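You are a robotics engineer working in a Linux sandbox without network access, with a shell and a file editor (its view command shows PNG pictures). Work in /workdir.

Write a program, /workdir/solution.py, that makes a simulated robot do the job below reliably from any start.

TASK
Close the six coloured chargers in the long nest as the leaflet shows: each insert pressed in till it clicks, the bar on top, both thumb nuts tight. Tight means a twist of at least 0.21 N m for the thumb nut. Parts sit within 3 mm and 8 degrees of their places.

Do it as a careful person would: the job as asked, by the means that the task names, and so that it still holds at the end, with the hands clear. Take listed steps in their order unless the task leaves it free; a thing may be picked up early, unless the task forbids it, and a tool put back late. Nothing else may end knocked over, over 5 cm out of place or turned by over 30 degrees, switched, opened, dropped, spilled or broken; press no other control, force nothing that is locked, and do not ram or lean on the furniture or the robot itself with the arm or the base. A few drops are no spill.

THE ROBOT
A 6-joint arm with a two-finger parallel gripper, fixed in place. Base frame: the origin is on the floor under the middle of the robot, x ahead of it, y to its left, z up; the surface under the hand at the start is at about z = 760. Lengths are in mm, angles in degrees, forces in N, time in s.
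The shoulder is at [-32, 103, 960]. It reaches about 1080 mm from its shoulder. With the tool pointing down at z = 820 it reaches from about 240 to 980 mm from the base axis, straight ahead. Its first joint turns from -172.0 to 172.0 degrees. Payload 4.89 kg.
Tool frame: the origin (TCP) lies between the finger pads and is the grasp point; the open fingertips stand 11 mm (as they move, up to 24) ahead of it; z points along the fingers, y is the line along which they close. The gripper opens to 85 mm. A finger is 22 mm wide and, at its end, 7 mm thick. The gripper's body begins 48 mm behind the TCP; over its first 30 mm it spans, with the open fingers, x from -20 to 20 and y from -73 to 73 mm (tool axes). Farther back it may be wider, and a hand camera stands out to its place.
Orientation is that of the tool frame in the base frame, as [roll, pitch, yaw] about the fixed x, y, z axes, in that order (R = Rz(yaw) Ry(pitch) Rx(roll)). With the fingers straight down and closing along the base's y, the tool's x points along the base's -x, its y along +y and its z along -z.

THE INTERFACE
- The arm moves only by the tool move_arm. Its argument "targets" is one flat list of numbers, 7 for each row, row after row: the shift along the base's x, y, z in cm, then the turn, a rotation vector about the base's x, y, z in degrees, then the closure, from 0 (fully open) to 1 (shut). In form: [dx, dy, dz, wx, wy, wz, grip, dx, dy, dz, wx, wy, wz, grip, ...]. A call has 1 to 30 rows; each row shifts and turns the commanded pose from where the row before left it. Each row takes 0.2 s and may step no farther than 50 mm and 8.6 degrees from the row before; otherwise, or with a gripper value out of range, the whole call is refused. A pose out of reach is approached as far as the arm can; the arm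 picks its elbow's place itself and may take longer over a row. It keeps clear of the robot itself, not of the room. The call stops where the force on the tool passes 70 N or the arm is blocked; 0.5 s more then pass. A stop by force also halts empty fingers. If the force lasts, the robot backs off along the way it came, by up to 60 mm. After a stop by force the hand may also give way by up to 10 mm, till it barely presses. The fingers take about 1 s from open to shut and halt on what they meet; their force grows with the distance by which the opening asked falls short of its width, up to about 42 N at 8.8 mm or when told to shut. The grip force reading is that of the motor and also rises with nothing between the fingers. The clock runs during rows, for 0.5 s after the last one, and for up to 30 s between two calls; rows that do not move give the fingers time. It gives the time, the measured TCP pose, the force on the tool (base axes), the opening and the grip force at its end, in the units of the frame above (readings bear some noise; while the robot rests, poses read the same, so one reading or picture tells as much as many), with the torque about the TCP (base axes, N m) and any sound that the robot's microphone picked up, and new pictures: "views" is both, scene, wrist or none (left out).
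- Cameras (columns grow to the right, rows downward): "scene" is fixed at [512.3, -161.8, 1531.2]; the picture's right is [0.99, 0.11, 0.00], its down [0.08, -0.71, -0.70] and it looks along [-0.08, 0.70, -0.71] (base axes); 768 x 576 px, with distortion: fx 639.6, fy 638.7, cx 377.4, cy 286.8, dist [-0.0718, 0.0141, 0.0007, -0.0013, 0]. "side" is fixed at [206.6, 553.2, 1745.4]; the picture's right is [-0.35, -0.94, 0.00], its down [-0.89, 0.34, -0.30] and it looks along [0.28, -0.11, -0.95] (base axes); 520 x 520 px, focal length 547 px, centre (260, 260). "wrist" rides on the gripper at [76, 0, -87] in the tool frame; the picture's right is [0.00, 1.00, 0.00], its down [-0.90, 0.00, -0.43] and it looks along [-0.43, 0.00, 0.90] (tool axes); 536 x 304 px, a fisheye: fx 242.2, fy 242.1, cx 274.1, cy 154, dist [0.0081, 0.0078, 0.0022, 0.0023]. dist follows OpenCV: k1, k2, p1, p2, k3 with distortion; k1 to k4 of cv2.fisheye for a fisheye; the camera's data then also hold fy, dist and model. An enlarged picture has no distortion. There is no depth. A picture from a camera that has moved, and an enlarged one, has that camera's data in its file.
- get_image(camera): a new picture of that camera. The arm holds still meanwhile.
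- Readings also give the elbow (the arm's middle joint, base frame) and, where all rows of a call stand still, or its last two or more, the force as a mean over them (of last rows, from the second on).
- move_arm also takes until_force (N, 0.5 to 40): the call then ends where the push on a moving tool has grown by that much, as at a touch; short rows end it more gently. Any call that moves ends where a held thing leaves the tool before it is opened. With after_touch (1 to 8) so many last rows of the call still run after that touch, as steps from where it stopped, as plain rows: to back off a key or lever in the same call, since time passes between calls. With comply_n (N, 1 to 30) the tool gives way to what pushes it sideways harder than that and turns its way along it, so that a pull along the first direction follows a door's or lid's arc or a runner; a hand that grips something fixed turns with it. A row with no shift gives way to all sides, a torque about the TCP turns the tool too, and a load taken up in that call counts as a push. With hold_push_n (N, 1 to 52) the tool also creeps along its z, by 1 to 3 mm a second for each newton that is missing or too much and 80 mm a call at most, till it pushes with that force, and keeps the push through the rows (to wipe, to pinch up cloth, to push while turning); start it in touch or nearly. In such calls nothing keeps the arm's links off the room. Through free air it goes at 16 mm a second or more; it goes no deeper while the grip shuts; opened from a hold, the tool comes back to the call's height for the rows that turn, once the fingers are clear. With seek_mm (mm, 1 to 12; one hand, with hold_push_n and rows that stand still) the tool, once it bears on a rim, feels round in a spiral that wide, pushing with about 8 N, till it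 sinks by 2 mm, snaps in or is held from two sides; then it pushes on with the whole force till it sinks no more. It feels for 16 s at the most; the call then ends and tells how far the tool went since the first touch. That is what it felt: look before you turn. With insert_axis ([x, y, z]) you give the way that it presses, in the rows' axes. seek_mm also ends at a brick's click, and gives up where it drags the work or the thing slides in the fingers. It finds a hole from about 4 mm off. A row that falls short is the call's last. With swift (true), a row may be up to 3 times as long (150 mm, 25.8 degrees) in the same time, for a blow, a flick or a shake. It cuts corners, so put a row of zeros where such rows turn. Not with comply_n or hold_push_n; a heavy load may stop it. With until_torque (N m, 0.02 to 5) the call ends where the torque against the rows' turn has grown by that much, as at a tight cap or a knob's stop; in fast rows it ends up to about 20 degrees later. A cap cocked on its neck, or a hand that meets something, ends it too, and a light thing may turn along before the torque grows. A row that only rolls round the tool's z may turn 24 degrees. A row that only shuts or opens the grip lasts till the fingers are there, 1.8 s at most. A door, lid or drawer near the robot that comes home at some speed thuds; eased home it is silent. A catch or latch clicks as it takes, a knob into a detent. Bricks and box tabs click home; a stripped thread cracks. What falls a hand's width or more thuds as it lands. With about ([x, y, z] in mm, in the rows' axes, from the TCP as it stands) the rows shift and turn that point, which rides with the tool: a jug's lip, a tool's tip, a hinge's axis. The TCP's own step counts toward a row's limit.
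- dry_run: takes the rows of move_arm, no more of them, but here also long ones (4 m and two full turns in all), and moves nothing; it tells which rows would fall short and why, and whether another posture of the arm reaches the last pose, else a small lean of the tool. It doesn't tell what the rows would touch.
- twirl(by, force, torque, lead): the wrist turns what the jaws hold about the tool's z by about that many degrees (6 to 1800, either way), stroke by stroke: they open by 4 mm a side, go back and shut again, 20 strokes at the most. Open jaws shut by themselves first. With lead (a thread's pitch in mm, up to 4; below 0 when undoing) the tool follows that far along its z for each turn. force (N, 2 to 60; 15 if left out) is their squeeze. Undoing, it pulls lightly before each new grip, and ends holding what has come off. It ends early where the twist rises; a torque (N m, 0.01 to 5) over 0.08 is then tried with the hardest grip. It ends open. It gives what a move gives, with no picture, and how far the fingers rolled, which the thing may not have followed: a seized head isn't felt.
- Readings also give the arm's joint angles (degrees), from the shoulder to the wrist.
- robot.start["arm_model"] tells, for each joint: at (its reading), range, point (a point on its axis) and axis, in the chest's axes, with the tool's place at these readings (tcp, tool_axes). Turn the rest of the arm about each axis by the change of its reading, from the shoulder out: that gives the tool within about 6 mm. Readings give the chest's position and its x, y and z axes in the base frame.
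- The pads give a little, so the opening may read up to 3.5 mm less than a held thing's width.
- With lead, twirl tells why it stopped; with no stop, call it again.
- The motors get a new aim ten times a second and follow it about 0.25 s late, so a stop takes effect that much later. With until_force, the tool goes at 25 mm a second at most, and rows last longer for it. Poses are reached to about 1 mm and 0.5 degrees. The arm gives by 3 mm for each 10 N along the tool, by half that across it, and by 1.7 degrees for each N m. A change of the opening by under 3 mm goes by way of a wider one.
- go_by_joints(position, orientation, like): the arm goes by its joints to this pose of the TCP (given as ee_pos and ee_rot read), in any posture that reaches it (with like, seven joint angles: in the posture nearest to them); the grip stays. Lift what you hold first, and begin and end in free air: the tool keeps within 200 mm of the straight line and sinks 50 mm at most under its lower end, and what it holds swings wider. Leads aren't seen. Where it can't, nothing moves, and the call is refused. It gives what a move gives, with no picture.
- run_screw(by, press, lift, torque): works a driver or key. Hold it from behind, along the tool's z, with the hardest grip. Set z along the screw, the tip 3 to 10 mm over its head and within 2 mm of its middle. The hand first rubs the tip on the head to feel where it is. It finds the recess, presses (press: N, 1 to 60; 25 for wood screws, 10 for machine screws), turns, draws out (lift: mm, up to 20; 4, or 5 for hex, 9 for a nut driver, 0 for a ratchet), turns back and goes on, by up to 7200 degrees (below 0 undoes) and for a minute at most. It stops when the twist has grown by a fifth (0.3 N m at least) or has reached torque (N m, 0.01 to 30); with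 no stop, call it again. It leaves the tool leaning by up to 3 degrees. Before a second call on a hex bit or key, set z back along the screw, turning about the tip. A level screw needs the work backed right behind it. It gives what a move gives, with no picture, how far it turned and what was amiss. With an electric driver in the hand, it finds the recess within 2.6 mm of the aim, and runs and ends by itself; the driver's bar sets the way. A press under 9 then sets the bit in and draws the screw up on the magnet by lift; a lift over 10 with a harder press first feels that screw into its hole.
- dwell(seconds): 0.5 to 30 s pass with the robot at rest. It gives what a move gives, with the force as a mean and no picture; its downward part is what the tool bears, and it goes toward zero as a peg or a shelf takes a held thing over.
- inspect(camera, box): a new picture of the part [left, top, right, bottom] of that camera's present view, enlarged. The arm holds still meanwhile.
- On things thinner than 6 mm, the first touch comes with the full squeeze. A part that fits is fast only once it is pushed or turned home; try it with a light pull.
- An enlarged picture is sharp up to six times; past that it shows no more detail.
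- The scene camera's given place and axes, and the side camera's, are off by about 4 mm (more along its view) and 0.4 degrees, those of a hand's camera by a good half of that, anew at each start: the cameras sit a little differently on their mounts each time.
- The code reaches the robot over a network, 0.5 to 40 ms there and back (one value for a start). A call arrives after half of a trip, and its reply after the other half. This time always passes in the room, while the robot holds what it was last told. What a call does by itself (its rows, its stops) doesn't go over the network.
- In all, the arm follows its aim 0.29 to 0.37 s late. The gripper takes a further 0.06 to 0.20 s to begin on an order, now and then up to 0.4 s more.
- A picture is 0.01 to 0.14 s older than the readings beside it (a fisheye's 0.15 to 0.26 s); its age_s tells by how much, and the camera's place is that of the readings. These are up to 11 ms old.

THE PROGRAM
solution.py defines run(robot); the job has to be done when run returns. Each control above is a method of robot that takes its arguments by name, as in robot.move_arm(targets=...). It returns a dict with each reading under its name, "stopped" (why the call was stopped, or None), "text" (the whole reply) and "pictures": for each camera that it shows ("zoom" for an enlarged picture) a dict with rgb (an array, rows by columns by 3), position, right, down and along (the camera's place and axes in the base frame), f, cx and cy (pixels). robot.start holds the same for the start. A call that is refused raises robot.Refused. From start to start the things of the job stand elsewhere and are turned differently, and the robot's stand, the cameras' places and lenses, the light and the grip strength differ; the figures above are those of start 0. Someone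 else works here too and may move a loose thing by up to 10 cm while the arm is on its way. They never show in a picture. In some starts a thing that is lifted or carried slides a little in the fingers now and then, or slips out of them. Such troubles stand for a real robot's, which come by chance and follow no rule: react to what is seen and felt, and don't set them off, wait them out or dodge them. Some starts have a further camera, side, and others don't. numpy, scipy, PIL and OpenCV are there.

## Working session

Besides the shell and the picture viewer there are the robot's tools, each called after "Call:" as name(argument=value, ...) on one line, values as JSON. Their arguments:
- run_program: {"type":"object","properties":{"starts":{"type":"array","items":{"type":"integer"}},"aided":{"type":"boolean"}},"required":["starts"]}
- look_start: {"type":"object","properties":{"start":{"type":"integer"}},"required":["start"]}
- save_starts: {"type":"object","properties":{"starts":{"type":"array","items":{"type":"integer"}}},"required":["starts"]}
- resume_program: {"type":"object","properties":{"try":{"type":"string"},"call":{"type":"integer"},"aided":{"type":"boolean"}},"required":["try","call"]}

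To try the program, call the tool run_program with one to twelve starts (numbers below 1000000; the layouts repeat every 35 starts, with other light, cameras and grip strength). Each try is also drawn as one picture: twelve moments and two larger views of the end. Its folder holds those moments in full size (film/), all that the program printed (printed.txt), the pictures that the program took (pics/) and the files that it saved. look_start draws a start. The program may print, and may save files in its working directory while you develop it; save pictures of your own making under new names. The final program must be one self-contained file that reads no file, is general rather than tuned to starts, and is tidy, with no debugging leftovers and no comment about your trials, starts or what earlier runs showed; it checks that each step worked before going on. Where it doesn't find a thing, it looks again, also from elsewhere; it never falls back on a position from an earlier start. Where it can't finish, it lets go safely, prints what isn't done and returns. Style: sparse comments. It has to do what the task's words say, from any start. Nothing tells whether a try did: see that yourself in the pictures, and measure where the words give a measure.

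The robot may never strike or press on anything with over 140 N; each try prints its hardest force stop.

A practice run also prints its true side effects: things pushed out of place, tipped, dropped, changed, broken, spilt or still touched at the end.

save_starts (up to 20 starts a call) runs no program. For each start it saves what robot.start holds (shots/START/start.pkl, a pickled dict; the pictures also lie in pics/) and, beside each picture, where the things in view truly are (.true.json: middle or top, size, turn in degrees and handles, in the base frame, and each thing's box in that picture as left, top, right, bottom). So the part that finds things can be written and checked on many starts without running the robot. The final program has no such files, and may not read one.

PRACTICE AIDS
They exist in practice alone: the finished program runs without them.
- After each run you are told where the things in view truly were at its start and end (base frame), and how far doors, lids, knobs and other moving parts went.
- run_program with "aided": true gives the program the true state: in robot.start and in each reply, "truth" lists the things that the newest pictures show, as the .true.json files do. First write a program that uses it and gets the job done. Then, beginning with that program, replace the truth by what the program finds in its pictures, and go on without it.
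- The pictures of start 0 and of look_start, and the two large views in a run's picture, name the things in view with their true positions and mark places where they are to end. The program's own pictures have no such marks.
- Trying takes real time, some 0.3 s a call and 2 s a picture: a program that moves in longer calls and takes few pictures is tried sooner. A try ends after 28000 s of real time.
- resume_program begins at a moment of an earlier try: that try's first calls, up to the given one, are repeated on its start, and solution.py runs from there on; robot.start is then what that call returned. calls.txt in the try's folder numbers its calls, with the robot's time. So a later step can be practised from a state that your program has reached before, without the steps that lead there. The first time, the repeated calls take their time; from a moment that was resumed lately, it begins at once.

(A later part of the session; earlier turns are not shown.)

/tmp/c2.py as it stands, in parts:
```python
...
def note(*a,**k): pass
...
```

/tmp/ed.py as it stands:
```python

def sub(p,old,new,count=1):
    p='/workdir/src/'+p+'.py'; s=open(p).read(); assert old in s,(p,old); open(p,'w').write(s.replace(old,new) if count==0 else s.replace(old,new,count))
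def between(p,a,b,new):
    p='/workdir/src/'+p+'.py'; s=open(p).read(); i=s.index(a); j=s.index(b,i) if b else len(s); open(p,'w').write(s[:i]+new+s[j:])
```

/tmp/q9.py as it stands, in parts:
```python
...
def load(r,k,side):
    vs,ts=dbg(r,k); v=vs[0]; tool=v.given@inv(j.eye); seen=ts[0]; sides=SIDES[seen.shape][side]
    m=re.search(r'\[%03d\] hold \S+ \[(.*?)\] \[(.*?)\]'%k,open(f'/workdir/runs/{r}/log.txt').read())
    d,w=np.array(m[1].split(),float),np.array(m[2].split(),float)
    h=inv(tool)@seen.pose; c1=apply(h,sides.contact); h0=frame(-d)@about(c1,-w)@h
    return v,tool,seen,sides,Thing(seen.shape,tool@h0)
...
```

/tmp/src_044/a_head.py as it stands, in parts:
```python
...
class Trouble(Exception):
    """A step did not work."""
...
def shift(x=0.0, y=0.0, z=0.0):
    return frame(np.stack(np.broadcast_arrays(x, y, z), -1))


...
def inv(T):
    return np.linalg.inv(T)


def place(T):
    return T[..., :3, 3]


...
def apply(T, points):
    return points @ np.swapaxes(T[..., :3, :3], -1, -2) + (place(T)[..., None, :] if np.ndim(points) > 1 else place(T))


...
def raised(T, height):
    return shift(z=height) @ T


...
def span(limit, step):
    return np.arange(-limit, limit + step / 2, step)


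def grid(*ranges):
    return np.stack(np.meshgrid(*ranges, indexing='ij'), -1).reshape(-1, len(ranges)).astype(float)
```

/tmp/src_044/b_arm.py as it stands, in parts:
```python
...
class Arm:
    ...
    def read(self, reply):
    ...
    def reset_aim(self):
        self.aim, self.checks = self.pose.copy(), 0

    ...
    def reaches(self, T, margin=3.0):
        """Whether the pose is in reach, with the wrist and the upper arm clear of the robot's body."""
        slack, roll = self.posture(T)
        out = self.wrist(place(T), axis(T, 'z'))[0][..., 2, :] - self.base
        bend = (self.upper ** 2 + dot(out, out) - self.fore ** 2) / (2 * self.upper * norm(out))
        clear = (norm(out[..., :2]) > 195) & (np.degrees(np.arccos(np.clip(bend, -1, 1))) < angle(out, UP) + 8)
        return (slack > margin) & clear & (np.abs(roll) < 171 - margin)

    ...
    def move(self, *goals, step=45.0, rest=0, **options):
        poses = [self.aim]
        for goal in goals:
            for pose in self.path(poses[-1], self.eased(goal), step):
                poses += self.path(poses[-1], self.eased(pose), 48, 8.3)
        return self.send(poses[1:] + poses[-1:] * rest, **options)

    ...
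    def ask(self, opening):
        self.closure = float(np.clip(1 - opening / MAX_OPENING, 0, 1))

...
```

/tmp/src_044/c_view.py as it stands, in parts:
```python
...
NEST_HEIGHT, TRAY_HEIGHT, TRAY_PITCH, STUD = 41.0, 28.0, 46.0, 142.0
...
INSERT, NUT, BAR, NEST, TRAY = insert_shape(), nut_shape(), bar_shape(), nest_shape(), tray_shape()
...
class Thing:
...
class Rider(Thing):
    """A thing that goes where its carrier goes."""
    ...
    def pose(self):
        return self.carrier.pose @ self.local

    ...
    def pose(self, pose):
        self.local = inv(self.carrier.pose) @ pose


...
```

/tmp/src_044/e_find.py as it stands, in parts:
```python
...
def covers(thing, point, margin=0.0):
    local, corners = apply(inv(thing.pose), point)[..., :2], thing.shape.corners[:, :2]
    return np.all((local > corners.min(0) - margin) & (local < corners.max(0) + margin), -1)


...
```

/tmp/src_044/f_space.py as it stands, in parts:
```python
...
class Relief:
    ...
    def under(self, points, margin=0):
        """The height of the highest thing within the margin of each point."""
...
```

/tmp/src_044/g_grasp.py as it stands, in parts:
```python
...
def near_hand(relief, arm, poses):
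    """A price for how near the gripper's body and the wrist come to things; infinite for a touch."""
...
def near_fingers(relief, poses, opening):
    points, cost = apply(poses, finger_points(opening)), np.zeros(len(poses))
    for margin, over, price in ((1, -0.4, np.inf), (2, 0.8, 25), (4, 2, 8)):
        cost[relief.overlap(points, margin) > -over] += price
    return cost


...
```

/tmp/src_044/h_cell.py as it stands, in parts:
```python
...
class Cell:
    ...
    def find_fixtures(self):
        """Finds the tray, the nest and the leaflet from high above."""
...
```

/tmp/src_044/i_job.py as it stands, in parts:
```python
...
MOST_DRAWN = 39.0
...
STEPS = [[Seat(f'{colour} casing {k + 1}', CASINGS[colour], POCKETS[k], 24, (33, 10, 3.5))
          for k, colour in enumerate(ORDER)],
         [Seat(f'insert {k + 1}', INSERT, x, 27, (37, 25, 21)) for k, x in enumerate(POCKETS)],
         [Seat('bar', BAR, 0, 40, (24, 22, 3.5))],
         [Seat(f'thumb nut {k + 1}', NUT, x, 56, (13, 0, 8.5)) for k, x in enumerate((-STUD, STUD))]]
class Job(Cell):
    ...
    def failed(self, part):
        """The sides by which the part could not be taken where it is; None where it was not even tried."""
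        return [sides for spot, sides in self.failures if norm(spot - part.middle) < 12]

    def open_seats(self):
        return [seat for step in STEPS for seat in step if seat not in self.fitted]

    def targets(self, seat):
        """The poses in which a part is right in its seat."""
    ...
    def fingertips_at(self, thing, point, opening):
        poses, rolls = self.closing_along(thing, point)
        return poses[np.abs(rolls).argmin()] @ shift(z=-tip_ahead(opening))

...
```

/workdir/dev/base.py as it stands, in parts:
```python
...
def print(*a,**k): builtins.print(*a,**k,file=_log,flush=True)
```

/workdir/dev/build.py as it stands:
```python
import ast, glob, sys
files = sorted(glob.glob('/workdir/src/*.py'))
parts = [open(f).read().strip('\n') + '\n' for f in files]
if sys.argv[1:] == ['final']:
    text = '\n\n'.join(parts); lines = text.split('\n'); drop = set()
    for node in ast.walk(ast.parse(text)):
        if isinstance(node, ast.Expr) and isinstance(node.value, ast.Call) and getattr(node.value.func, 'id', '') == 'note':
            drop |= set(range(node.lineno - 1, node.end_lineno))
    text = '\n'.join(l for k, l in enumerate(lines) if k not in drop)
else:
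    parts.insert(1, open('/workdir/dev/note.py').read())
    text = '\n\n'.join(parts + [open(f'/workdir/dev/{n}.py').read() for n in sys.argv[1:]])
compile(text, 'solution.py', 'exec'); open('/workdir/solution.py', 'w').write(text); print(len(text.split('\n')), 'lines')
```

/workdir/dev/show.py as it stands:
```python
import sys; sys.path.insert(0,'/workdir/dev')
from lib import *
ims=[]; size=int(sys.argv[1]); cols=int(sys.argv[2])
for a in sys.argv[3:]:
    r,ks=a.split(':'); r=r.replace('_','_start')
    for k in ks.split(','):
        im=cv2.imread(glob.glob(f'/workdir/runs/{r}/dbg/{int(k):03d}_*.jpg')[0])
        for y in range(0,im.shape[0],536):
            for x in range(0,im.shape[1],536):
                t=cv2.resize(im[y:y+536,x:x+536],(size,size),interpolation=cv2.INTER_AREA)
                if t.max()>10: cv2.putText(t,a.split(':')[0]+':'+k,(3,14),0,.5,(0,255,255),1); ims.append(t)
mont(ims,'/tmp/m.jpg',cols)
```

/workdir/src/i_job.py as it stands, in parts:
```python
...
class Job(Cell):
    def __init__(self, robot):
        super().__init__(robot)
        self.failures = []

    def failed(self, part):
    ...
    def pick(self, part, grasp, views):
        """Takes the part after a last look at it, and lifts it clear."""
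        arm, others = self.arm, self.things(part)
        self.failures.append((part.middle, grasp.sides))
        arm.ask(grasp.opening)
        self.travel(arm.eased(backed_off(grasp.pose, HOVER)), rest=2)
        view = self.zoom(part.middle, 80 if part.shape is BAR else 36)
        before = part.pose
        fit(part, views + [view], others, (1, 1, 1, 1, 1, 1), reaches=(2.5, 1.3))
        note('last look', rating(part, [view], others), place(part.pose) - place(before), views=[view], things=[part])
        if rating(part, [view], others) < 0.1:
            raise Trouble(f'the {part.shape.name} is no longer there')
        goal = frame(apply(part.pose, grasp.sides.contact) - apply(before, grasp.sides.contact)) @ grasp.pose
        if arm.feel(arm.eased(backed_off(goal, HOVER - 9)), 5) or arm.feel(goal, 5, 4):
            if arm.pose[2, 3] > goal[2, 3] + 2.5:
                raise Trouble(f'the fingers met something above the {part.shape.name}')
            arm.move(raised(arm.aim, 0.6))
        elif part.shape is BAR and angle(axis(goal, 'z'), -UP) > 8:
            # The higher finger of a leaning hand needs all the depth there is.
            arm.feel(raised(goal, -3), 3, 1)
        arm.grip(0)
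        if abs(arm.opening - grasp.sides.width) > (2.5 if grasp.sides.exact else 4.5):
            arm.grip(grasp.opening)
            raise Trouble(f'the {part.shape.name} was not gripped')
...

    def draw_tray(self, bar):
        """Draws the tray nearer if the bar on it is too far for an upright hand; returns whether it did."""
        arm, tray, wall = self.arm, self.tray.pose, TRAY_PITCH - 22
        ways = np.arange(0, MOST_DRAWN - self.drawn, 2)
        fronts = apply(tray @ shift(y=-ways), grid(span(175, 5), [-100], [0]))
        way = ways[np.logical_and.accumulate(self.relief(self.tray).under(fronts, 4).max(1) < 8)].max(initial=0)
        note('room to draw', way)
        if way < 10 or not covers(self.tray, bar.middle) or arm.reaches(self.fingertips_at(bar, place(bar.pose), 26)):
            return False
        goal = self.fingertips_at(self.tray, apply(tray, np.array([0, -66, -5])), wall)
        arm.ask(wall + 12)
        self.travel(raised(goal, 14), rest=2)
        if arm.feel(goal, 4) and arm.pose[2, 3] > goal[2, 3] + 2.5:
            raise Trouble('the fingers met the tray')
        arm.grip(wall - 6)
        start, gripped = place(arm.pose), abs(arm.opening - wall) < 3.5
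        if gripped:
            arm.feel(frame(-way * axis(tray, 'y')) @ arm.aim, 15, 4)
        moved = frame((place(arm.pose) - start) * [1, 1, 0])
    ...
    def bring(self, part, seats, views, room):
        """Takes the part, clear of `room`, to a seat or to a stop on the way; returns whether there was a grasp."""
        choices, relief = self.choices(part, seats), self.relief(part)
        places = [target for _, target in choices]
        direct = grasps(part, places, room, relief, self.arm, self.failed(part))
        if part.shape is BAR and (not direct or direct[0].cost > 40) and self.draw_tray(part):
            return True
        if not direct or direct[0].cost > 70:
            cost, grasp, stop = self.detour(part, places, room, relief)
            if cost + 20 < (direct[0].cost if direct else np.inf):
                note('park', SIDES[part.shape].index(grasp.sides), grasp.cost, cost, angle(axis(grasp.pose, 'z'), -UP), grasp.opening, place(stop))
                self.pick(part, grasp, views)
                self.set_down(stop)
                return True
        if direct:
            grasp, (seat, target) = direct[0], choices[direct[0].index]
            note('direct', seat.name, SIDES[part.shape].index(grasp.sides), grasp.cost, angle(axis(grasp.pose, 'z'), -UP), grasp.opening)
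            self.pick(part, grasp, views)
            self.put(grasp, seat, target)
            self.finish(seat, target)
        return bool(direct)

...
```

```bash
cd /workdir; ls -la --time-style=full-iso runs/044_start*/log.txt runs/044_start*/solution.py; grep -h "room to draw\|drawn\| tray \|direct bar" runs/044_start5*/log.txt | cut -c1-160; grep -v "^      \." runs/044_start25/log.txt | grep -v "seat \|confirm\|square\|pressed\|lowered\|hold\|twirl" | cut -c1-215 | sed -n 28,140p
```

```text
-rw-r--r-- 1 agent agent 109028 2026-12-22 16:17:24.344248588 +0000 runs/044_start25/log.txt
-rw-r--r-- 1 agent agent  93924 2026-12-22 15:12:18.422450939 +0000 runs/044_start25/solution.py
-rw-r--r-- 1 agent agent  59931 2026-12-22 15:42:29.460172022 +0000 runs/044_start50/log.txt
-rw-r--r-- 1 agent agent  93924 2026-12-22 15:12:20.762516170 +0000 runs/044_start50/solution.py
-rw-r--r-- 1 agent agent  58907 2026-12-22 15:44:33.956442332 +0000 runs/044_start53/log.txt
-rw-r--r-- 1 agent agent  93924 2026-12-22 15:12:20.974730937 +0000 runs/044_start53/solution.py
t=722 cpu=67  room to draw 38.0
t=734 cpu=67  drawn [-27.2 -26.8   0. ] 23.5
t=741 cpu=67 [072] tray [  0.1 -37.1  -0. ]
t=747 cpu=68  direct bar 0 39.8 4.99 38.0
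t=704 cpu=81  room to draw 10.0
t=715 cpu=81  drawn [-6.3 -5.5  0. ] 23.6
t=724 cpu=81 [071] tray [-1.19 -8.12  0.  ]
t=729 cpu=81  room to draw 2.0
t=742 cpu=82  room to draw 30.0
t=752 cpu=82  drawn [-20.3 -20.3   0. ] 23.8
t=759 cpu=83 [074] tray [  0.13 -27.96   0.  ]
t=765 cpu=83  room to draw 0.0
t=765 cpu=83  direct bar 0 47.34 5.13 38.0
t=306 cpu=34 [033] study insert 0.61 [761.43 361.97 767.27] 87.45 | truth power insert [ 0.43 -0.03  0.27] yaw 39.0 tilt 87
t=306 cpu=36  park 2 1.53 48.27 2.55 41.6 [642.94 156.79 768.12]
t=313 cpu=36 [034] last look 0.7 [ 0.12  0.14 -0.12] | truth power insert [0.53 0.1  0.17] yaw 39.0 tilt 87
t=317 cpu=36  gripped [ 0.05 -0.05  0.37] 32.5
t=338 cpu=36 [035] study insert 0.64 [656.13 171.97 767.15] 87.52 | truth power insert [ 0.13 -0.03  0.15] yaw -39.0 tilt 87
t=338 cpu=37  direct insert 5 1 46.76 32.52 49.0
t=345 cpu=37 [036] last look 0.57 [-0.15  0.06  0.43] | truth power insert [-0.06  0.05  0.29] yaw -39.0 tilt 87
t=350 cpu=37  gripped [0.82 0.88 0.35] 36.9
t=391 cpu=51 [040] study insert 0.48 [766.26 670.44 767.46] 87.52 | truth power insert [0.26 0.44 0.46] yaw -148.0 tilt 87
t=409 cpu=51 [041] study insert 0.69 [738.11 713.12 766.75] 86.87 | truth power insert [ 0.11  0.12 -0.25] yaw -41.0 tilt 87
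t=415 cpu=52 [042] study insert 0.85 [635.29 630.87 788.09] 0.58 | truth power insert [ 0.29 -0.13 -0.91] yaw 45.0 tilt 0
t=415 cpu=52  direct insert 1 0 4.09 0.58 28.0
t=421 cpu=52 [043] last look 0.74 [0.05 0.11 0.03] | truth power insert [ 0.29 -0.03 -0.88] yaw 45.0 tilt 0
t=425 cpu=52  gripped [ 0.52 -0.18 -0.62] 16.5
t=464 cpu=54 [047] study insert 0.74 [738.2  713.01 767.06] 87.0 | truth power insert [0.2  0.01 0.06] yaw -41.0 tilt 87
t=469 cpu=65 [048] study insert 0.5 [766.28 670.45 766.88] 87.79 | truth power insert [ 0.28  0.45 -0.12] yaw -148.0 tilt 87
t=486 cpu=65 [049] study insert 0.81 [732.67 533.32 788.25] 0.16 | truth power insert [-0.33  0.32 -0.75] yaw 45.0 tilt 0
t=486 cpu=65  direct insert 2 0 3.96 0.16 28.0
t=493 cpu=66 [050] last look 0.65 [0.01 0.08 0.02] | truth power insert [-0.32  0.32 -0.73] yaw 45.0 tilt 0
t=497 cpu=66  gripped [-0.28  0.   -0.37] 16.5
t=536 cpu=67 [054] study insert 0.75 [738.42 713.03 767.22] 87.34 | truth power insert [0.42 0.03 0.22] yaw -41.0 tilt 87
t=547 cpu=78 [055] study insert 0.49 [766.06 670.61 766.86] 87.75 | truth power insert [ 0.06  0.61 -0.14] yaw -148.0 tilt 87
t=562 cpu=79 [056] study insert 0.0 [793.06 660.57 773.05] 69.63 | truth power insert [-0.94  0.57 -0.95] yaw 23.0 tilt 70
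t=570 cpu=89 [057] study insert 0.13 [881.53 471.35 777.  ] 7.79 | truth thumb nut [110.53  23.35 -16.  ] yaw -45.0 tilt 0
t=594 cpu=90 [058] look round
t=594 cpu=91  park 1 44.6 90.8 27.66 49.0 [347.92 594.11 768.3 ]
t=600 cpu=91 [059] last look 0.45 [-0.2   0.18 -0.06] | truth power insert [0.23 0.21 0.14] yaw -41.0 tilt 87
t=604 cpu=91  TROUBLE the fingers met something above the insert
t=625 cpu=102 [060] survey [('bar', 0.94, array([-0., 66.,  4.])), ('thumb nut', 0.78, array([156., -33.,   5.])), ('thumb nut', 0.78, array([-156.,  -33.,    5.])), ('insert', 0.38, array([-54., 129., -22.])), ('in
t=647 cpu=113 [061] study insert 0.53 [766.51 670.68 766.52] 87.93 | truth power insert [ 0.51  0.68 -0.48] yaw -148.0 tilt 87
t=662 cpu=124 [062] study insert 0.13 [958.99 441.42 784.55] 11.12 | truth thumb nut [187.99  -6.58  -8.45] yaw -45.0 tilt 0
t=679 cpu=133 [063] study insert 0.21 [538.44 431.68 809.68] 3.62 | truth power insert [ 14.44 -11.32   1.68] yaw -135.0 tilt 0
t=693 cpu=145 [064] study insert 0.06 [632.91 382.01 811.38] 28.2 | truth power insert [29.91 19.01  3.38] yaw -136.0 tilt 0
t=714 cpu=155 [065] study insert 0.14 [899.43 356.89 776.72] 29.3 | truth thumb nut [128.43 -91.11 -16.28] yaw -45.0 tilt 0
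t=730 cpu=164 [066] study insert 0.7 [739.31 714.22 764.02] 78.0 | truth power insert [ 1.31  1.22 -2.98] yaw -41.0 tilt 87
t=745 cpu=175 [067] study insert 0.08 [485.26 432.75 815.1 ] 26.87 | truth power insert [-38.74 -10.25   7.1 ] yaw -135.0 tilt 0
t=765 cpu=185 [068] study insert 0.1 [358.19 759.05 780.27] 129.78 | truth thumb nut [-191.81   90.05  -12.73] yaw -45.0 tilt 0
t=788 cpu=194 [069] study insert 0.1 [922.79 417.47 780.28] 18.94 | truth thumb nut [151.79 -30.53 -12.72] yaw -45.0 tilt 0
t=805 cpu=195 [070] study insert 0.0 [738.52 713.11 766.55] 86.77 | truth power insert [ 0.52  0.11 -0.45] yaw -41.0 tilt 87
t=810 cpu=195 [071] study insert 0.0 [793.27 660.69 772.83] 69.83 | truth power insert [-0.73  0.69 -1.17] yaw 23.0 tilt 70
t=821 cpu=196 [072] look round
t=821 cpu=197  park 3 100.99 148.37 31.64 51.0 [346.58 607.38 768.27]
t=828 cpu=197 [073] last look 0.47 [ 0.01  0.   -0.13] | truth power insert [ 0.51  0.68 -0.64] yaw -148.0 tilt 87
t=831 cpu=197  TROUBLE the fingers met something above the insert
t=870 cpu=226 [074] survey [('bar', 0.96, array([ 0., 66.,  4.])), ('thumb nut', 0.77, array([156., -33.,   5.])), ('thumb nut', 0.74, array([-156.,  -33.,    5.])), ('insert', 0.56, array([ -5., 121., -21.])), ('in
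t=906 cpu=236 [075] study insert 0.22 [350.97 761.63 778.08] 84.94 | truth thumb nut [-199.03   92.63  -14.92] yaw -45.0 tilt 0
t=922 cpu=245 [076] study insert 0.25 [905.63 262.19 780.92] 16.36 | truth thumb nut [ 134.63 -185.81  -12.08] yaw -45.0 tilt 0
t=947 cpu=258 [077] study insert 0.54 [765.77 670.82 767.09] 87.67 | truth power insert [-0.23 -0.18  0.09] yaw -148.0 tilt 87
t=965 cpu=259 [078] study insert 0.74 [738.37 712.93 766.63] 86.79 | truth power insert [ 0.37 -0.07 -0.37] yaw -41.0 tilt 87
t=970 cpu=260 [079] study insert 0.81 [798.53 659.67 773.3 ] 62.34 | truth power insert [-0.47  0.67 -0.7 ] yaw 20.0 tilt 62
t=970 cpu=262  park 3 111.77 145.48 22.95 51.0 [348.34 606.86 784.16]
t=976 cpu=262 [080] last look 0.73 [-0.02 -0.02  0.01] | truth power insert [-0.46  0.62 -0.62] yaw 20.0 tilt 62
t=980 cpu=262  TROUBLE the fingers met something above the insert
t=1018 cpu=288 [081] survey [('bar', 0.95, array([-0., 66.,  4.])), ('thumb nut', 0.79, array([-156.,  -33.,    5.])), ('thumb nut', 0.77, array([156., -33.,   5.])), ('insert', 0.47, array([ 29., 136., -21.])), ('i
t=1053 cpu=298 [082] study insert 0.1 [878.34 442.7  780.37] 17.74 | truth thumb nut [107.34  -5.3  -12.63] yaw -45.0 tilt 0
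t=1068 cpu=298 [083] study insert 0.64 [765.73 670.8  767.35] 87.89 | truth power insert [-0.27 -0.2   0.35] yaw -148.0 tilt 87
t=1076 cpu=309 [084] study insert 0.1 [893.97 459.28 778.  ] 11.79 | truth thumb nut [122.97  11.28 -15.  ] yaw -45.0 tilt 0
t=1095 cpu=310 [085] study insert 0.71 [738.41 712.75 766.99] 86.65 | truth power insert [ 0.41 -0.25 -0.01] yaw -41.0 tilt 87
t=1100 cpu=311 [086] study insert 0.79 [798.52 659.81 773.24] 62.55 | truth power insert [-0.48  0.81 -0.76] yaw 20.0 tilt 62
t=1100 cpu=313  park 3 151.8 185.58 23.01 51.0 [348.62 607.12 783.96]
t=1110 cpu=314 [087] last look 0.48 [-0.05 -0.05  0.15] | truth power insert [-0.51  0.76 -0.6 ] yaw 20.0 tilt 62
t=1113 cpu=314  TROUBLE the fingers met something above the insert
t=1153 cpu=344 [088] survey [('bar', 0.96, array([ 0., 66.,  4.])), ('thumb nut', 0.78, array([-156.,  -33.,    5.])), ('thumb nut', 0.76, array([156., -33.,   5.])), ('insert', 0.55, array([ -5., 121., -21.])), ('i
t=1190 cpu=354 [089] study insert 0.26 [873.66 232.07 773.  ] 87.96 | truth thumb nut [ 102.66 -215.93  -20.  ] yaw -45.0 tilt 0
t=1215 cpu=365 [090] study insert 0.54 [765.92 670.82 766.71] 87.6 | truth power insert [-0.08 -0.18 -0.29] yaw -148.0 tilt 87
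t=1236 cpu=373 [091] study insert 0.17 [351.39 765.33 777.74] 87.65 | truth thumb nut [-198.61   96.33  -15.26] yaw -45.0 tilt 0
t=1251 cpu=382 [092] study insert 0.24 [908.97 267.46 780.95] 16.44 | truth thumb nut [ 137.97 -180.54  -12.05] yaw -45.0 tilt 0
t=1268 cpu=383 [093] study insert 0.72 [738.1  713.04 766.54] 86.8 | truth power insert [ 0.1   0.04 -0.46] yaw -41.0 tilt 87
t=1273 cpu=384 [094] study insert 0.81 [798.5  659.77 772.68] 63.3 | truth power insert [-0.5   0.77 -1.32] yaw 20.0 tilt 63
t=1273 cpu=386  park 3 191.32 225.32 22.2 51.0 [348.18 606.75 783.68]
t=1279 cpu=386 [095] last look 0.74 [-0.01 -0.    0.09] | truth power insert [-0.53  0.78 -1.27] yaw 20.0 tilt 63
t=1282 cpu=386  TROUBLE the fingers met something above the insert
t=1320 cpu=414 [096] survey [('bar', 0.96, array([-0., 66.,  4.])), ('thumb nut', 0.76, array([-156.,  -33.,    5.])), ('thumb nut', 0.75, array([156., -33.,   5.])), ('insert', 0.49, array([ 29., 136., -20.])), ('i
t=1353 cpu=424 [097] study insert 0.21 [744.61 756.5  784.59] 44.59 | truth power insert [ 6.61 43.5  17.59] yaw -41.0 tilt 87
t=1376 cpu=425 [098] study insert 0.65 [765.69 670.96 767.37] 87.94 | truth power insert [-0.31 -0.04  0.37] yaw -148.0 tilt 87
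t=1383 cpu=425 [099] study insert 0.71 [738.42 713.2  766.42] 86.84 | truth power insert [ 0.42  0.2  -0.58] yaw -41.0 tilt 87
t=1392 cpu=436 [100] study insert 0.09 [886.41 467.55 777.47] 17.13 | truth thumb nut [115.41  19.55 -15.53] yaw -45.0 tilt 0
t=1407 cpu=446 [101] study insert 0.25 [910.15 264.   781.39] 22.34 | truth thumb nut [ 139.15 -184.    -11.61] yaw -45.0 tilt 0
t=1423 cpu=447 [102] study insert 0.8 [798.43 659.71 773.33] 63.53 | truth power insert [-0.57  0.71  0.33] yaw 21.0 tilt 63
t=1423 cpu=449  park 3 221.06 255.13 21.76 47.5 [263.53 521.24 783.67]
t=1429 cpu=450 [103] last look 0.71 [ 0.05  0.01 -0.33] | truth power insert [-0.49  0.67  0.11] yaw 21.0 tilt 63
t=1432 cpu=450  TROUBLE the fingers met something above the insert
t=1470 cpu=475 [104] survey [('bar', 0.92, array([-0., 66.,  5.])), ('thumb nut', 0.77, array([-156.,  -33.,    5.])), ('thumb nut', 0.76, array([156., -33.,   5.])), ('insert', 0.5, array([ 29., 136., -20.])), ('in
t=1500 cpu=485 [105] study insert 0.15 [983.75 403.41 783.26] 42.5 | truth thumb nut [212.75 -44.59  -9.74] yaw -45.0 tilt 0
t=1521 cpu=485 [106] study insert 0.65 [765.68 670.91 767.17] 87.82 | truth power insert [-0.32 -0.09  0.17] yaw -148.0 tilt 87
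t=1526 cpu=496 [107] study insert 0.17 [961.25 436.72 780.27] 10.72 | truth thumb nut [190.25 -11.28 -12.73] yaw -45.0 tilt 0
t=1544 cpu=496 [108] study insert 0.71 [738.43 712.95 767.04] 87.12 | truth power insert [ 0.43 -0.05  0.04] yaw -41.0 tilt 87
t=1555 cpu=498 [109] study insert 0.81 [798.39 659.68 773.43] 63.65 | truth power insert [-0.61  0.68  0.43] yaw 21.0 tilt 64
t=1555 cpu=500  park 3 255.81 289.92 21.36 51.0 [348.56 607.07 783.75]
t=1561 cpu=500 [110] last look 0.73 [ 0.16  0.06 -0.39] | truth power insert [-0.48  0.67  0.15] yaw 21.0 tilt 64
t=1565 cpu=500  TROUBLE the fingers met something above the insert
t=1602 cpu=530 [111] survey [('bar', 0.96, array([-1., 66.,  4.])), ('thumb nut', 0.78, array([156., -33.,   5.])), ('thumb nut', 0.77, array([-156.,  -33.,    5.])), ('insert', 0.46, array([ 27., 136., -20.])), ('i
t=1636 cpu=539 [112] study insert 0.18 [917.07 259.61 768.72] 82.26 | truth thumb nut [ 146.07 -188.39  -24.28] yaw -45.0 tilt 0
t=1654 cpu=539 [113] study insert 0.64 [765.68 670.95 767.01] 87.65 | truth power insert [-0.32 -0.05  0.01] yaw -148.0 tilt 87
t=1661 cpu=540 [114] study insert 0.69 [738.46 712.96 767.06] 87.03 | truth power insert [ 0.46 -0.04  0.06] yaw -41.0 tilt 87
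t=1667 cpu=550 [115] study insert 0.17 [960.99 436.44 780.5 ] 12.01 | truth thumb nut [189.99 -11.56 -12.5 ] yaw -45.0 tilt 0
t=1684 cpu=561 [116] study insert 0.1 [886.86 468.63 774.45] 18.13 | truth thumb nut [115.86  20.63 -18.55] yaw -45.0 tilt 0
t=1702 cpu=563 [117] study insert 0.8 [798.61 659.81 772.93] 64.3 | truth power insert [-0.39 -0.19 -0.07] yaw 21.0 tilt 64
t=1702 cpu=565  park 3 295.61 329.91 21.01 51.0 [348.43 607.49 783.35]
t=1708 cpu=565 [118] last look 0.73 [ 0.02 -0.03 -0.16] | truth power insert [-0.35 -0.26 -0.13] yaw 21.0 tilt 64
t=1712 cpu=565  TROUBLE the fingers met something above the insert
t=1749 cpu=595 [119] survey [('bar', 0.96, array([-0., 66.,  5.])), ('thumb nut', 0.77, array([-156.,  -33.,    5.])), ('thumb nut', 0.76, array([156., -33.,   5.])), ('insert', 0.47, array([ 28., 136., -20.])), ('i
t=1788 cpu=595 [120] study insert 0.65 [765.67 670.74 766.65] 87.58 | truth power insert [-0.33 -0.26 -0.35] yaw -148.0 tilt 87
t=1797 cpu=606 [121] study insert 0.1 [883.47 445.4  778.24] 4.47 | truth thumb nut [112.47  -2.6  -14.76] yaw -45.0 tilt 0
t=1815 cpu=616 [122] study insert 0.82 [738.21 713.14 766.92] 85.48 | truth power insert [ 0.21  0.14 -0.08] yaw -41.0 tilt 87
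t=1815 cpu=617  park 1 128.75 171.89 34.58 49.0 [326.71 541.87 769.53]
t=1832 cpu=617 [123] last look 0.47 [-0.01  0.   -0.22] | truth power insert [ 0.18  0.14 -0.17] yaw -41.0 tilt 87
t=1836 cpu=617  TROUBLE the fingers met something above the insert
t=1874 cpu=644 [124] survey [('bar', 0.95, array([-0., 66.,  4.])), ('thumb nut', 0.78, array([156., -33.,   5.])), ('thumb nut', 0.76, array([-156.,  -33.,    5.])), ('insert', 0.48, array([ 29., 136., -20.])), ('i
t=1910 cpu=644 [125] study insert 0.69 [765.66 670.93 766.99] 87.82 | truth power insert [-0.34 -0.07 -0.01] yaw -148.0 tilt 87
t=1917 cpu=654 [126] study insert 0.25 [737.55 750.44 782.55] 15.41 | truth power insert [-0.45 37.44 15.55] yaw -41.0 tilt 87
t=1932 cpu=654 [127] study insert 0.7 [738.16 713.11 767.2 ] 86.87 | truth power insert [0.16 0.11 0.2 ] yaw -41.0 tilt 87
t=1944 cpu=663 [128] study insert 0.22 [904.66 264.63 777.61] 11.06 | truth thumb nut [ 133.66 -183.37  -15.39] yaw -45.0 tilt 0
```

```bash
cd /workdir; grep -v "^      \." runs/044_start25/log.txt | grep -v "seat \|confirm\|square\|pressed\|lowered\|hold\|twirl" | cut -c1-200 | sed -n 141,185p; grep -B4 "TROUBLE" runs/044_start25/log.txt | cut -c1-150 | grep -v "last look"; python3 dev/show.py 536 3 044_25:58,59,73,80 ; ls runs/044_start25/dbg | grep -E "^(058|059|073|080|123)"
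```

```text
t=1959 cpu=664 [129] study insert 0.65 [798.77 660.05 771.73] 68.11 | truth power insert [-0.23  0.05 -1.27] yaw 21.0 tilt 64
t=1959 cpu=666  park 3 322.37 357.8 20.61 51.0 [347.84 607.15 780.5 ]
t=1966 cpu=666 [130] last look 0.44 [ 0.06 -0.17  0.5 ] | truth power insert [-0.2  -0.1  -0.85] yaw 21.0 tilt 64
t=1972 cpu=666  gripped [-0.23  1.31  4.14] 38.3
t=1992 cpu=667 [131] study insert 0.65 [364.48 604.54 767.11] 87.49 | truth power insert [0.48 0.54 0.11] yaw 74.0 tilt 87
t=1992 cpu=667  direct insert 6 1 47.25 52.49 49.0
t=2000 cpu=667 [132] last look 0.69 [-0.28  0.01 -0.28] | truth power insert [ 0.2   0.55 -0.32] yaw 74.0 tilt 87
t=2004 cpu=667  gripped [-0.29 -0.08 -0.03] 37.2
t=2042 cpu=670 [136] study insert 0.69 [764.45 671.44 767.62] 87.82 | truth power insert [-0.55  0.44  0.62] yaw -146.0 tilt 87
t=2042 cpu=671  park 3 104.41 151.76 19.86 47.5 [346.46 607.44 767.93]
t=2049 cpu=671 [137] last look 0.56 [-0.03 -0.    0.05] | truth power insert [-0.59  0.44  0.64] yaw -146.0 tilt 87
t=2054 cpu=671  gripped [-0.55  0.41  0.94] 36.7
t=2074 cpu=671 [138] study insert 0.63 [366.98 604.14 767.44] 87.91 | truth power insert [-0.02  0.14  0.44] yaw -102.0 tilt 87
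t=2074 cpu=671  direct insert 4 1 47.37 42.91 49.0
t=2081 cpu=671 [139] last look 0.4 [-0.    0.07  0.08] | truth power insert [-0.01  0.28  0.46] yaw -102.0 tilt 87
t=2086 cpu=671  gripped [-0.3   0.42 -0.42] 37.0
t=2136 cpu=677 [145] study insert 0.75 [738.36 713.09 767.09] 87.03 | truth power insert [0.36 0.09 0.09] yaw -41.0 tilt 87
t=2136 cpu=678  park 2 18.78 65.39 22.97 41.6 [348.38 594.08 768.45]
t=2143 cpu=678 [146] last look 0.52 [-0.11  0.09  0.17] | truth power insert [0.28 0.16 0.22] yaw -41.0 tilt 87
t=2148 cpu=678  gripped [-0.39  0.83 -0.55] 32.7
t=2168 cpu=680 [147] study insert 0.62 [366.24 605.01 767.23] 87.46 | truth power insert [0.24 0.01 0.23] yaw 118.0 tilt 87
t=2168 cpu=680  direct insert 3 1 47.24 42.47 49.0
t=2172 cpu=680 [148] last look 0.49 [-0.05  0.01  0.13] | truth power insert [ 0.19 -0.    0.1 ] yaw 118.0 tilt 87
t=2178 cpu=680  gripped [-0.35  0.45 -0.05] 37.2
t=2234 cpu=687 [155] study bar 0.98 [730.53 629.09 789.94] 0.38 | truth clamp bar [ 0.53  0.09 -2.06] yaw -45.0 tilt 0
t=2234 cpu=688  direct bar 0 22.46 2.69 38.0
t=2237 cpu=688 [156] last look 0.96 [-0.03 -0.02  0.24] | truth clamp bar [ 0.5   0.04 -1.82] yaw -45.0 tilt 0
t=2242 cpu=688  gripped [-0.27  0.54 -0.77] 26.3
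t=2269 cpu=688 [159] study thumb nut 0.74 [770.73 448.65 792.92] 0.31 | truth thumb nut [-0.27  0.65 -0.08] yaw -45.0 tilt 0
t=2269 cpu=689  direct thumb nut 1 1 0.09 0.31 41.7
t=2272 cpu=689 [160] last look 0.85 [ 0.06 -0.03  0.11] | truth thumb nut [-0.21  0.62  0.03] yaw -45.0 tilt 0
t=2277 cpu=689  gripped [-0.2   0.71  0.24] 27.4
t=2293 cpu=691  seek stopped in row 2: it sank and bears again, or is held from two sides; the commanded pose is now the measured one
t=2482 cpu=691 [163] study thumb nut 0.77 [550.3  669.11 792.92] 0.56 | truth thumb nut [ 0.3   0.11 -0.08] yaw -45.0 tilt 0
t=2482 cpu=692  direct thumb nut 2 1 0.17 0.56 41.7
t=2486 cpu=692 [164] last look 0.83 [0.04 0.02 0.03] | truth thumb nut [ 0.34  0.13 -0.06] yaw -45.0 tilt 0
t=2490 cpu=692  gripped [0.07 0.06 0.02] 27.7
      . t=600.5 [745.5, 719.4, 811.5] [179.6, 27.7, -130.8] err [ 0.64 -0.49 -1.39] F [0.8, 0.2, 0.3] w 49.0  
      . t=602.1 [745.7, 719.8, 802.5] [179.6, 27.7, -130.8] err [ 1.14 -0.29 -1.29] F [-0.1, -0.2, -0.4] w 49.0  
      . t=603.7 [743.7, 719.8, 793.2] [179.6, 27.7, -130.9] err [-0.79 -0.48  8.33] F [-0.7, -0.5, 0.7] w 49.0 stopped in row 5: the force on the tool
t=604 cpu=91  TROUBLE the fingers met something above the insert
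--
      . t=827.9 [764.7, 672.4, 818.7] [-179.3, 31.6, -149.1] err [-1.02  0.83  1.03] F [-0.3, 0.0, -0.2] w 51.2  
      . t=829.4 [765.2, 671.5, 808.9] [-179.3, 31.6, -149.1] err [-0.62 -0.07  0.43] F [0.4, 0.1, -0.3] w 51.2  
      . t=831.2 [765.4, 671.4, 796.1] [-179.1, 31.6, -149.1] err [-0.51  0.03  6.59] F [0.0, 0.0, 0.3] w 51.2 stopped in row 5: the force on the tool 
t=831 cpu=197  TROUBLE the fingers met something above the insert
--
      . t=976.5 [807.6, 646.2, 819.6] [-160.5, -12.7, 10.8] err [ 0.74 -0.46  1.19] F [0.8, -0.1, -0.1] w 51.3  
      . t=978.1 [806.5, 649.5, 809.8] [-160.5, -12.6, 10.8] err [ 0.42  0.05 -0.17] F [0.1, 0.1, -0.5] w 51.3  
      . t=980.0 [804.9, 654.0, 795.3] [-160.4, -12.6, 10.9] err [ 0.41 -1.45  3.22] F [-2.0, -1.0, 0.0] w 51.3 stopped in row 5: the force on the tool
t=980 cpu=262  TROUBLE the fingers met something above the insert
--
      . t=1109.5 [806.7, 647.9, 817.6] [160.9, 13.0, -169.4] err [ 0.01  0.93 -0.92] F [0.3, 0.7, 0.5] w 51.0  
      . t=1110.8 [805.8, 650.4, 809.3] [160.9, 12.9, -169.4] err [-0.09  0.73 -0.82] F [0.3, -0.2, -0.1] w 51.0  
      . t=1113.0 [804.0, 655.2, 795.4] [160.9, 13.0, -169.4] err [-0.29 -0.39  3.34] F [-1.1, -2.1, 0.2] w 51.0 stopped in row 5: the force on the too
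t=1113 cpu=314  TROUBLE the fingers met something above the insert
--
      . t=1278.8 [807.1, 648.8, 816.1] [-161.7, -12.6, 11.3] err [ 0.41  1.23 -1.93] F [0.2, 0.7, -0.3] w 51.3  
      . t=1280.1 [805.6, 650.4, 808.5] [-161.7, -12.6, 11.3] err [-0.29  0.13 -1.03] F [-0.1, -0.2, -0.9] w 51.3  
      . t=1282.0 [804.7, 654.6, 795.3] [-161.7, -12.6, 11.4] err [ 0.32 -1.27  3.84] F [-1.4, -1.8, 0.5] w 51.3 stopped in row 5: the force on the too
t=1282 cpu=386  TROUBLE the fingers met something above the insert
--
      . t=1428.6 [804.4, 649.5, 817.0] [-162.0, -12.3, 11.9] err [-2.39  1.7  -1.74] F [0.6, 0.4, 1.2] w 48.0  
      . t=1430.2 [805.1, 650.7, 809.0] [-162.0, -12.3, 11.9] err [-0.99  0.3  -0.94] F [0.1, 0.4, -0.3] w 48.0  
      . t=1432.1 [804.7, 654.7, 795.5] [-161.9, -12.3, 11.9] err [ 0.13 -1.2   3.68] F [-1.4, -0.4, -0.4] w 48.0 stopped in row 5: the force on the to
t=1432 cpu=450  TROUBLE the fingers met something above the insert
--
      . t=1561.2 [805.9, 647.6, 819.4] [-162.0, -11.9, 12.2] err [-0.95 -0.32  0.56] F [-0.4, 0.0, -0.1] w 51.1  
      . t=1562.8 [806.2, 650.5, 808.8] [-162.0, -11.9, 12.2] err [-0.05 -0.02 -1.14] F [-0.3, 0.2, 0.1] w 51.1  
      . t=1564.7 [804.9, 655.8, 796.3] [-161.9, -11.9, 12.2] err [ 0.15 -0.32  4.39] F [-1.1, -0.6, 0.9] w 51.1 stopped in row 5: the force on the too
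t=1565 cpu=500  TROUBLE the fingers met something above the insert
--
      . t=1708.1 [807.1, 648.1, 819.8] [-162.4, -12.2, 12.4] err [ 0.22 -0.45  1.27] F [0.9, -0.3, 0.0] w 51.1  
      . t=1709.7 [806.0, 651.8, 809.4] [-162.4, -12.2, 12.3] err [-0.18  0.75 -0.43] F [0.3, 0.3, 0.0] w 51.1  
      . t=1711.6 [804.8, 655.9, 796.3] [-162.3, -12.2, 12.4] err [ 0.13 -0.46  4.61] F [-2.3, -1.4, 0.8] w 51.1 stopped in row 5: the force on the too
t=1712 cpu=565  TROUBLE the fingers met something above the insert
--
      . t=1832.2 [743.9, 721.8, 812.4] [-177.8, 34.6, -131.1] err [ 0.44  0.06 -1.25] F [0.3, 0.4, 1.3] w 49.3  
      . t=1833.7 [743.0, 722.4, 804.2] [-177.8, 34.6, -131.1] err [-0.66  0.86 -0.25] F [0.8, 0.2, -0.7] w 49.3  
      . t=1835.5 [743.7, 721.5, 791.1] [-177.8, 34.6, -131.1] err [-0.34  0.34  5.59] F [-1.4, -1.9, 0.3] w 49.3 stopped in row 5: the force on the to
t=1836 cpu=617  TROUBLE the fingers met something above the insert
058.pkl
058_look_round.jpg
059.pkl
059_last_look.jpg
073.pkl
073_last_look.jpg
080.pkl
080_last_look.jpg
123.pkl
123_last_look.jpg
```

View /tmp/m.jpg

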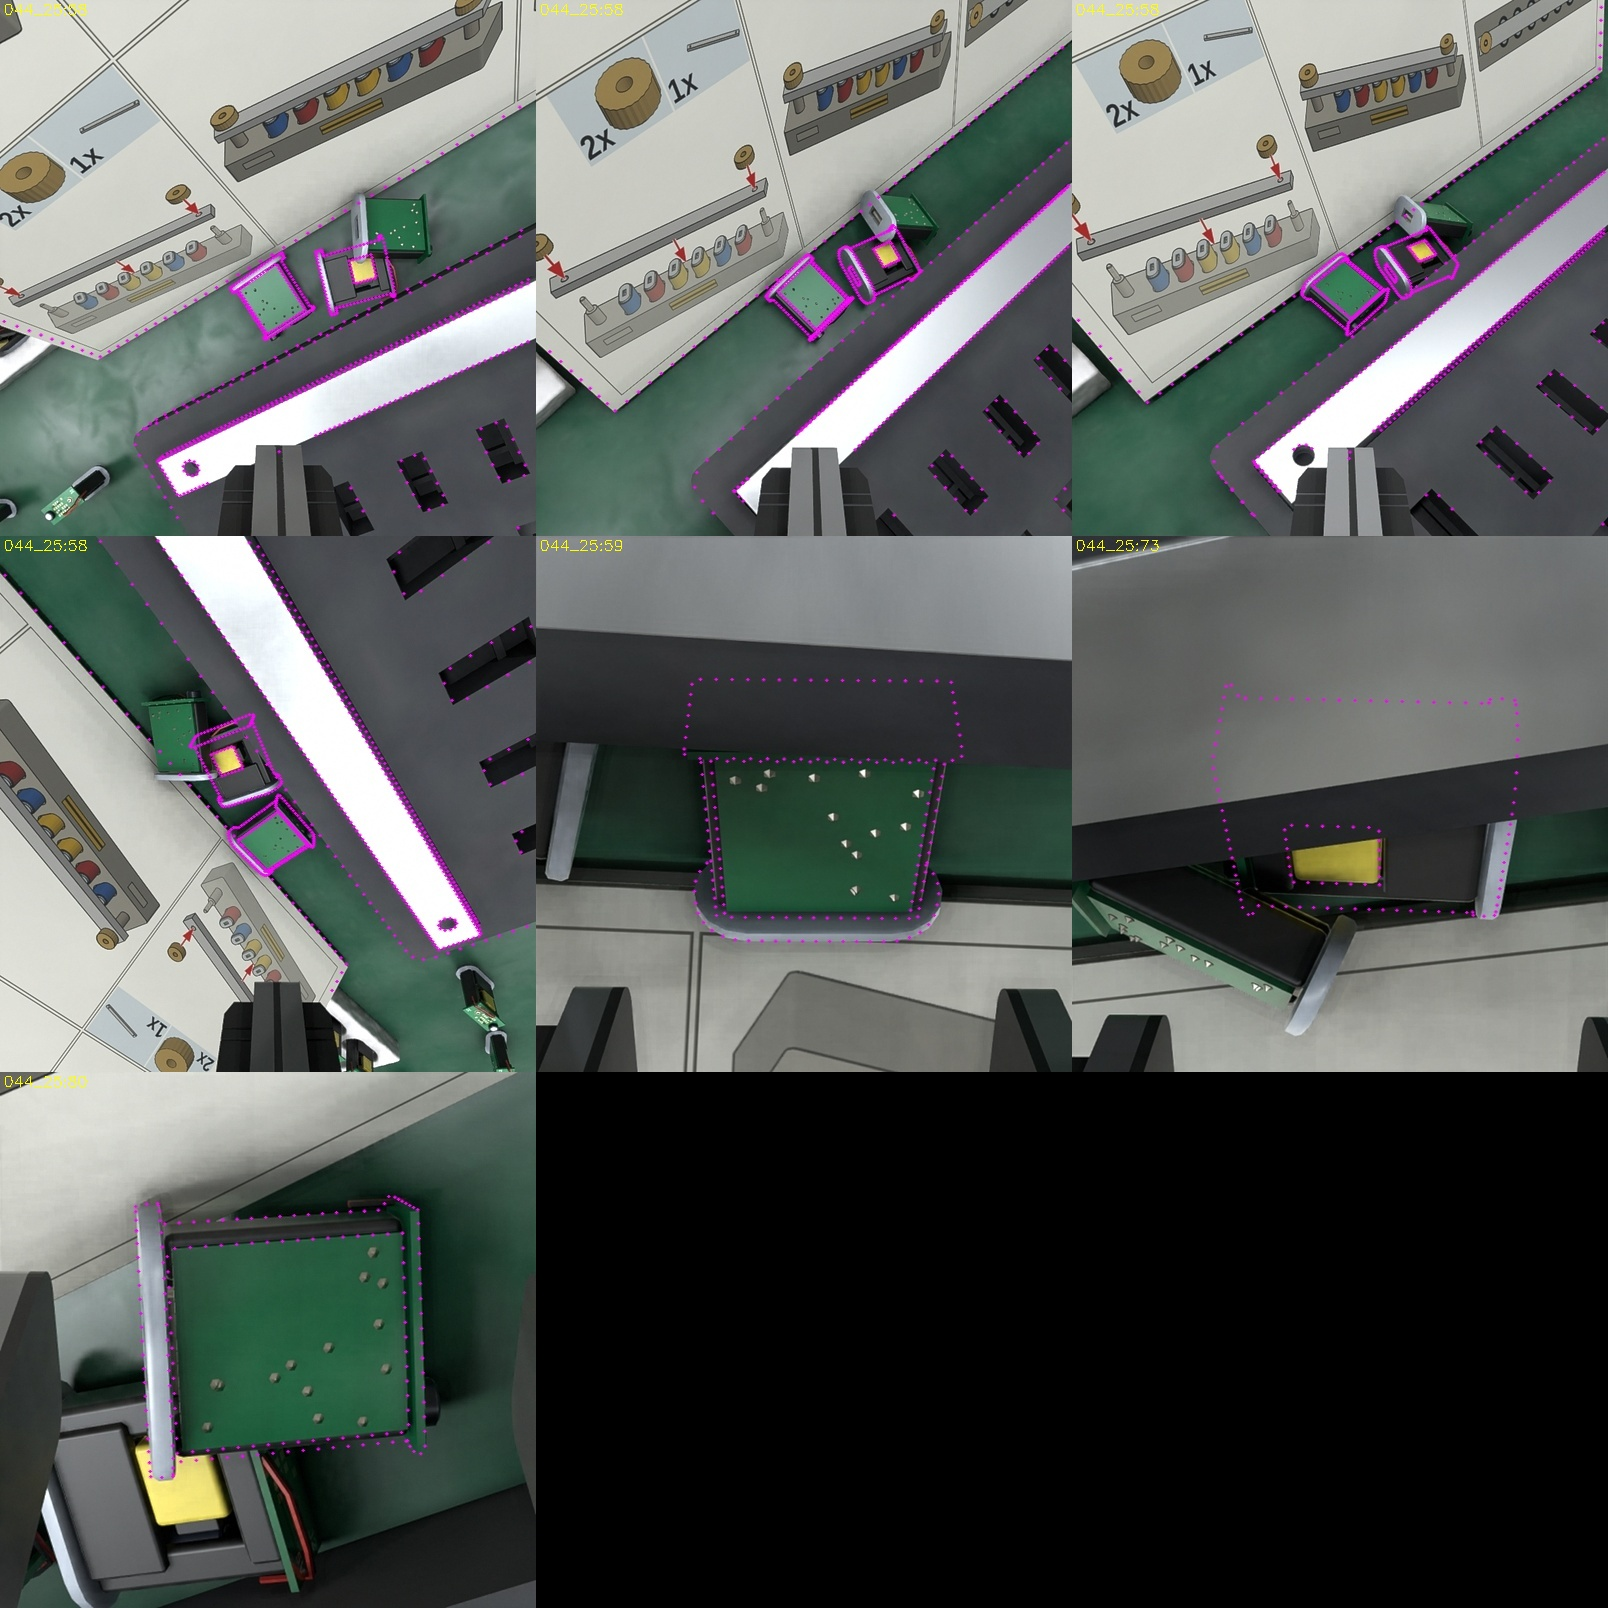

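```bash
cd /workdir; python3 - <<'E'
exec(open('/tmp/ed.py').read())
between('i_job',"    def draw_tray(self, bar):","        arm.ask(wall + 12)",'''    def needs_tray_nearer(self, part):
        """A bar on the tray that is too far for an upright hand, or a part that is stuck behind the tray."""
        if part.shape is BAR:
            return covers(self.tray, part.middle) and not self.arm.reaches(self.fingertips_at(part, place(part.pose), 26))
        x, y, _ = apply(inv(self.tray.pose), part.middle)
        return abs(x) < 185 and y > 100 and bool(self.failed(part))

    def draw_tray(self):
        """Draws the tray a little nearer by a wall between two empty pockets; returns whether there was room."""
        arm, tray, relief, wall = self.arm, self.tray.pose, self.relief(self.tray), TRAY_PITCH - 22
        ways = np.arange(0, MOST_DRAWN - self.drawn, 2)
        fronts = apply(tray @ shift(y=-ways), grid(span(175, 5), [-100], [0]))
        way = ways[np.logical_and.accumulate(relief.under(fronts, 4).max(1) < 8)].max(initial=0)
        walls = apply(tray, grid(TRAY_PITCH * np.array([0, 1, -1, 2, -2]), [-66], [-5]))
        goals = np.array([self.fingertips_at(self.tray, point, wall) for point in walls])
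        free = (near_fingers(relief, goals, wall + 12) + near_hand(relief, arm, goals) == 0) & arm.reaches(goals)
        note('room to draw', way, free)
        if way < 10 or not free.any() or self.pulls > 3:
            return False
        goal, self.pulls = goals[free][0], self.pulls + 1
''')
sub('i_job',"        self.failures = []\n","        self.failures, self.pulls = [], 0\n")
sub('i_job',"if part.shape is BAR and (not direct or direct[0].cost > 40) and self.draw_tray(part):","if (not direct or direct[0].cost > 40) and self.needs_tray_nearer(part) and self.draw_tray():")
sub('i_job',"""        self.failures.append((part.middle, grasp.sides))
        arm.ask(grasp.opening)
""","""        leeway = (2.5 if grasp.sides.exact else 5) * (1.6 if self.failed(part) else 1)
        self.failures.append((part.middle, grasp.sides))
        arm.ask(grasp.opening)
""")
sub('i_job',"""            if arm.pose[2, 3] > goal[2, 3] + 2.5:
                raise Trouble(f'the fingers met something above""","""            if arm.pose[2, 3] > goal[2, 3] + leeway:
                raise Trouble(f'the fingers met something above""")
E
grep -n "confirm" runs/044_start25/log.txt | sed -n 8,10p; awk '$2>520 && $2<537' runs/044_start25/calls.txt
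echo "(25, lambda s: 'casing' in s.name or s.name in ('insert 5','insert 1','insert 2'))" > dev/resume.cfg
cat > dev/resume4.py <<'E'
def run(robot):
    START, DONE = eval(open('/workdir/dev/resume.cfg').read())
    class Proxy:
        start = pickle.load(open(f'/workdir/shots/{START}/start.pkl', 'rb'))
        def __getattr__(self, name): return getattr(robot, name)
    job = Job(Proxy()); job.arm.read(robot.start); job.arm.reset_aim()
    job.arm.move(raised(job.arm.aim, max(0, 1050 - job.arm.aim[2, 3])))
    job.fitted = {STEPS[2][0]: Thing(BAR, shift(z=-1e3))}; job.find_fixtures(); job.fitted = {}
    for seat in job.open_seats():
        if DONE(seat): job.fitted[seat] = Rider(seat.shape, job.targets(seat)[0], job.nest)
    real = job.find_fixtures
    job.find_fixtures = lambda: setattr(job, 'find_fixtures', real)
    advance = job.advance
    def limited(seats):
        if seats[0].shape is BAR or _n[1] > 1150: raise StopIteration
        advance(seats)
    job.advance = limited
    try: job.run()
    except StopIteration: pass
    print([s.name for s in job.open_seats()])
E
python3 dev/build.py resume4
```

```text
280:t=455 cpu=54 [046] confirm 0.9
318:t=527 cpu=67 [053] confirm 0.9
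736:t=2034 cpu=669 [135] confirm 0.91
258 520.7 s move_arm
259 523.9 s move_arm
260 524.7 s move_arm
261 524.8 s inspect
262 527.3 s move_arm
263 527.3 s inspect
264 530.8 s move_arm
265 530.8 s inspect
266 536.2 s move_arm
267 536.3 s inspect
1856 lines
```

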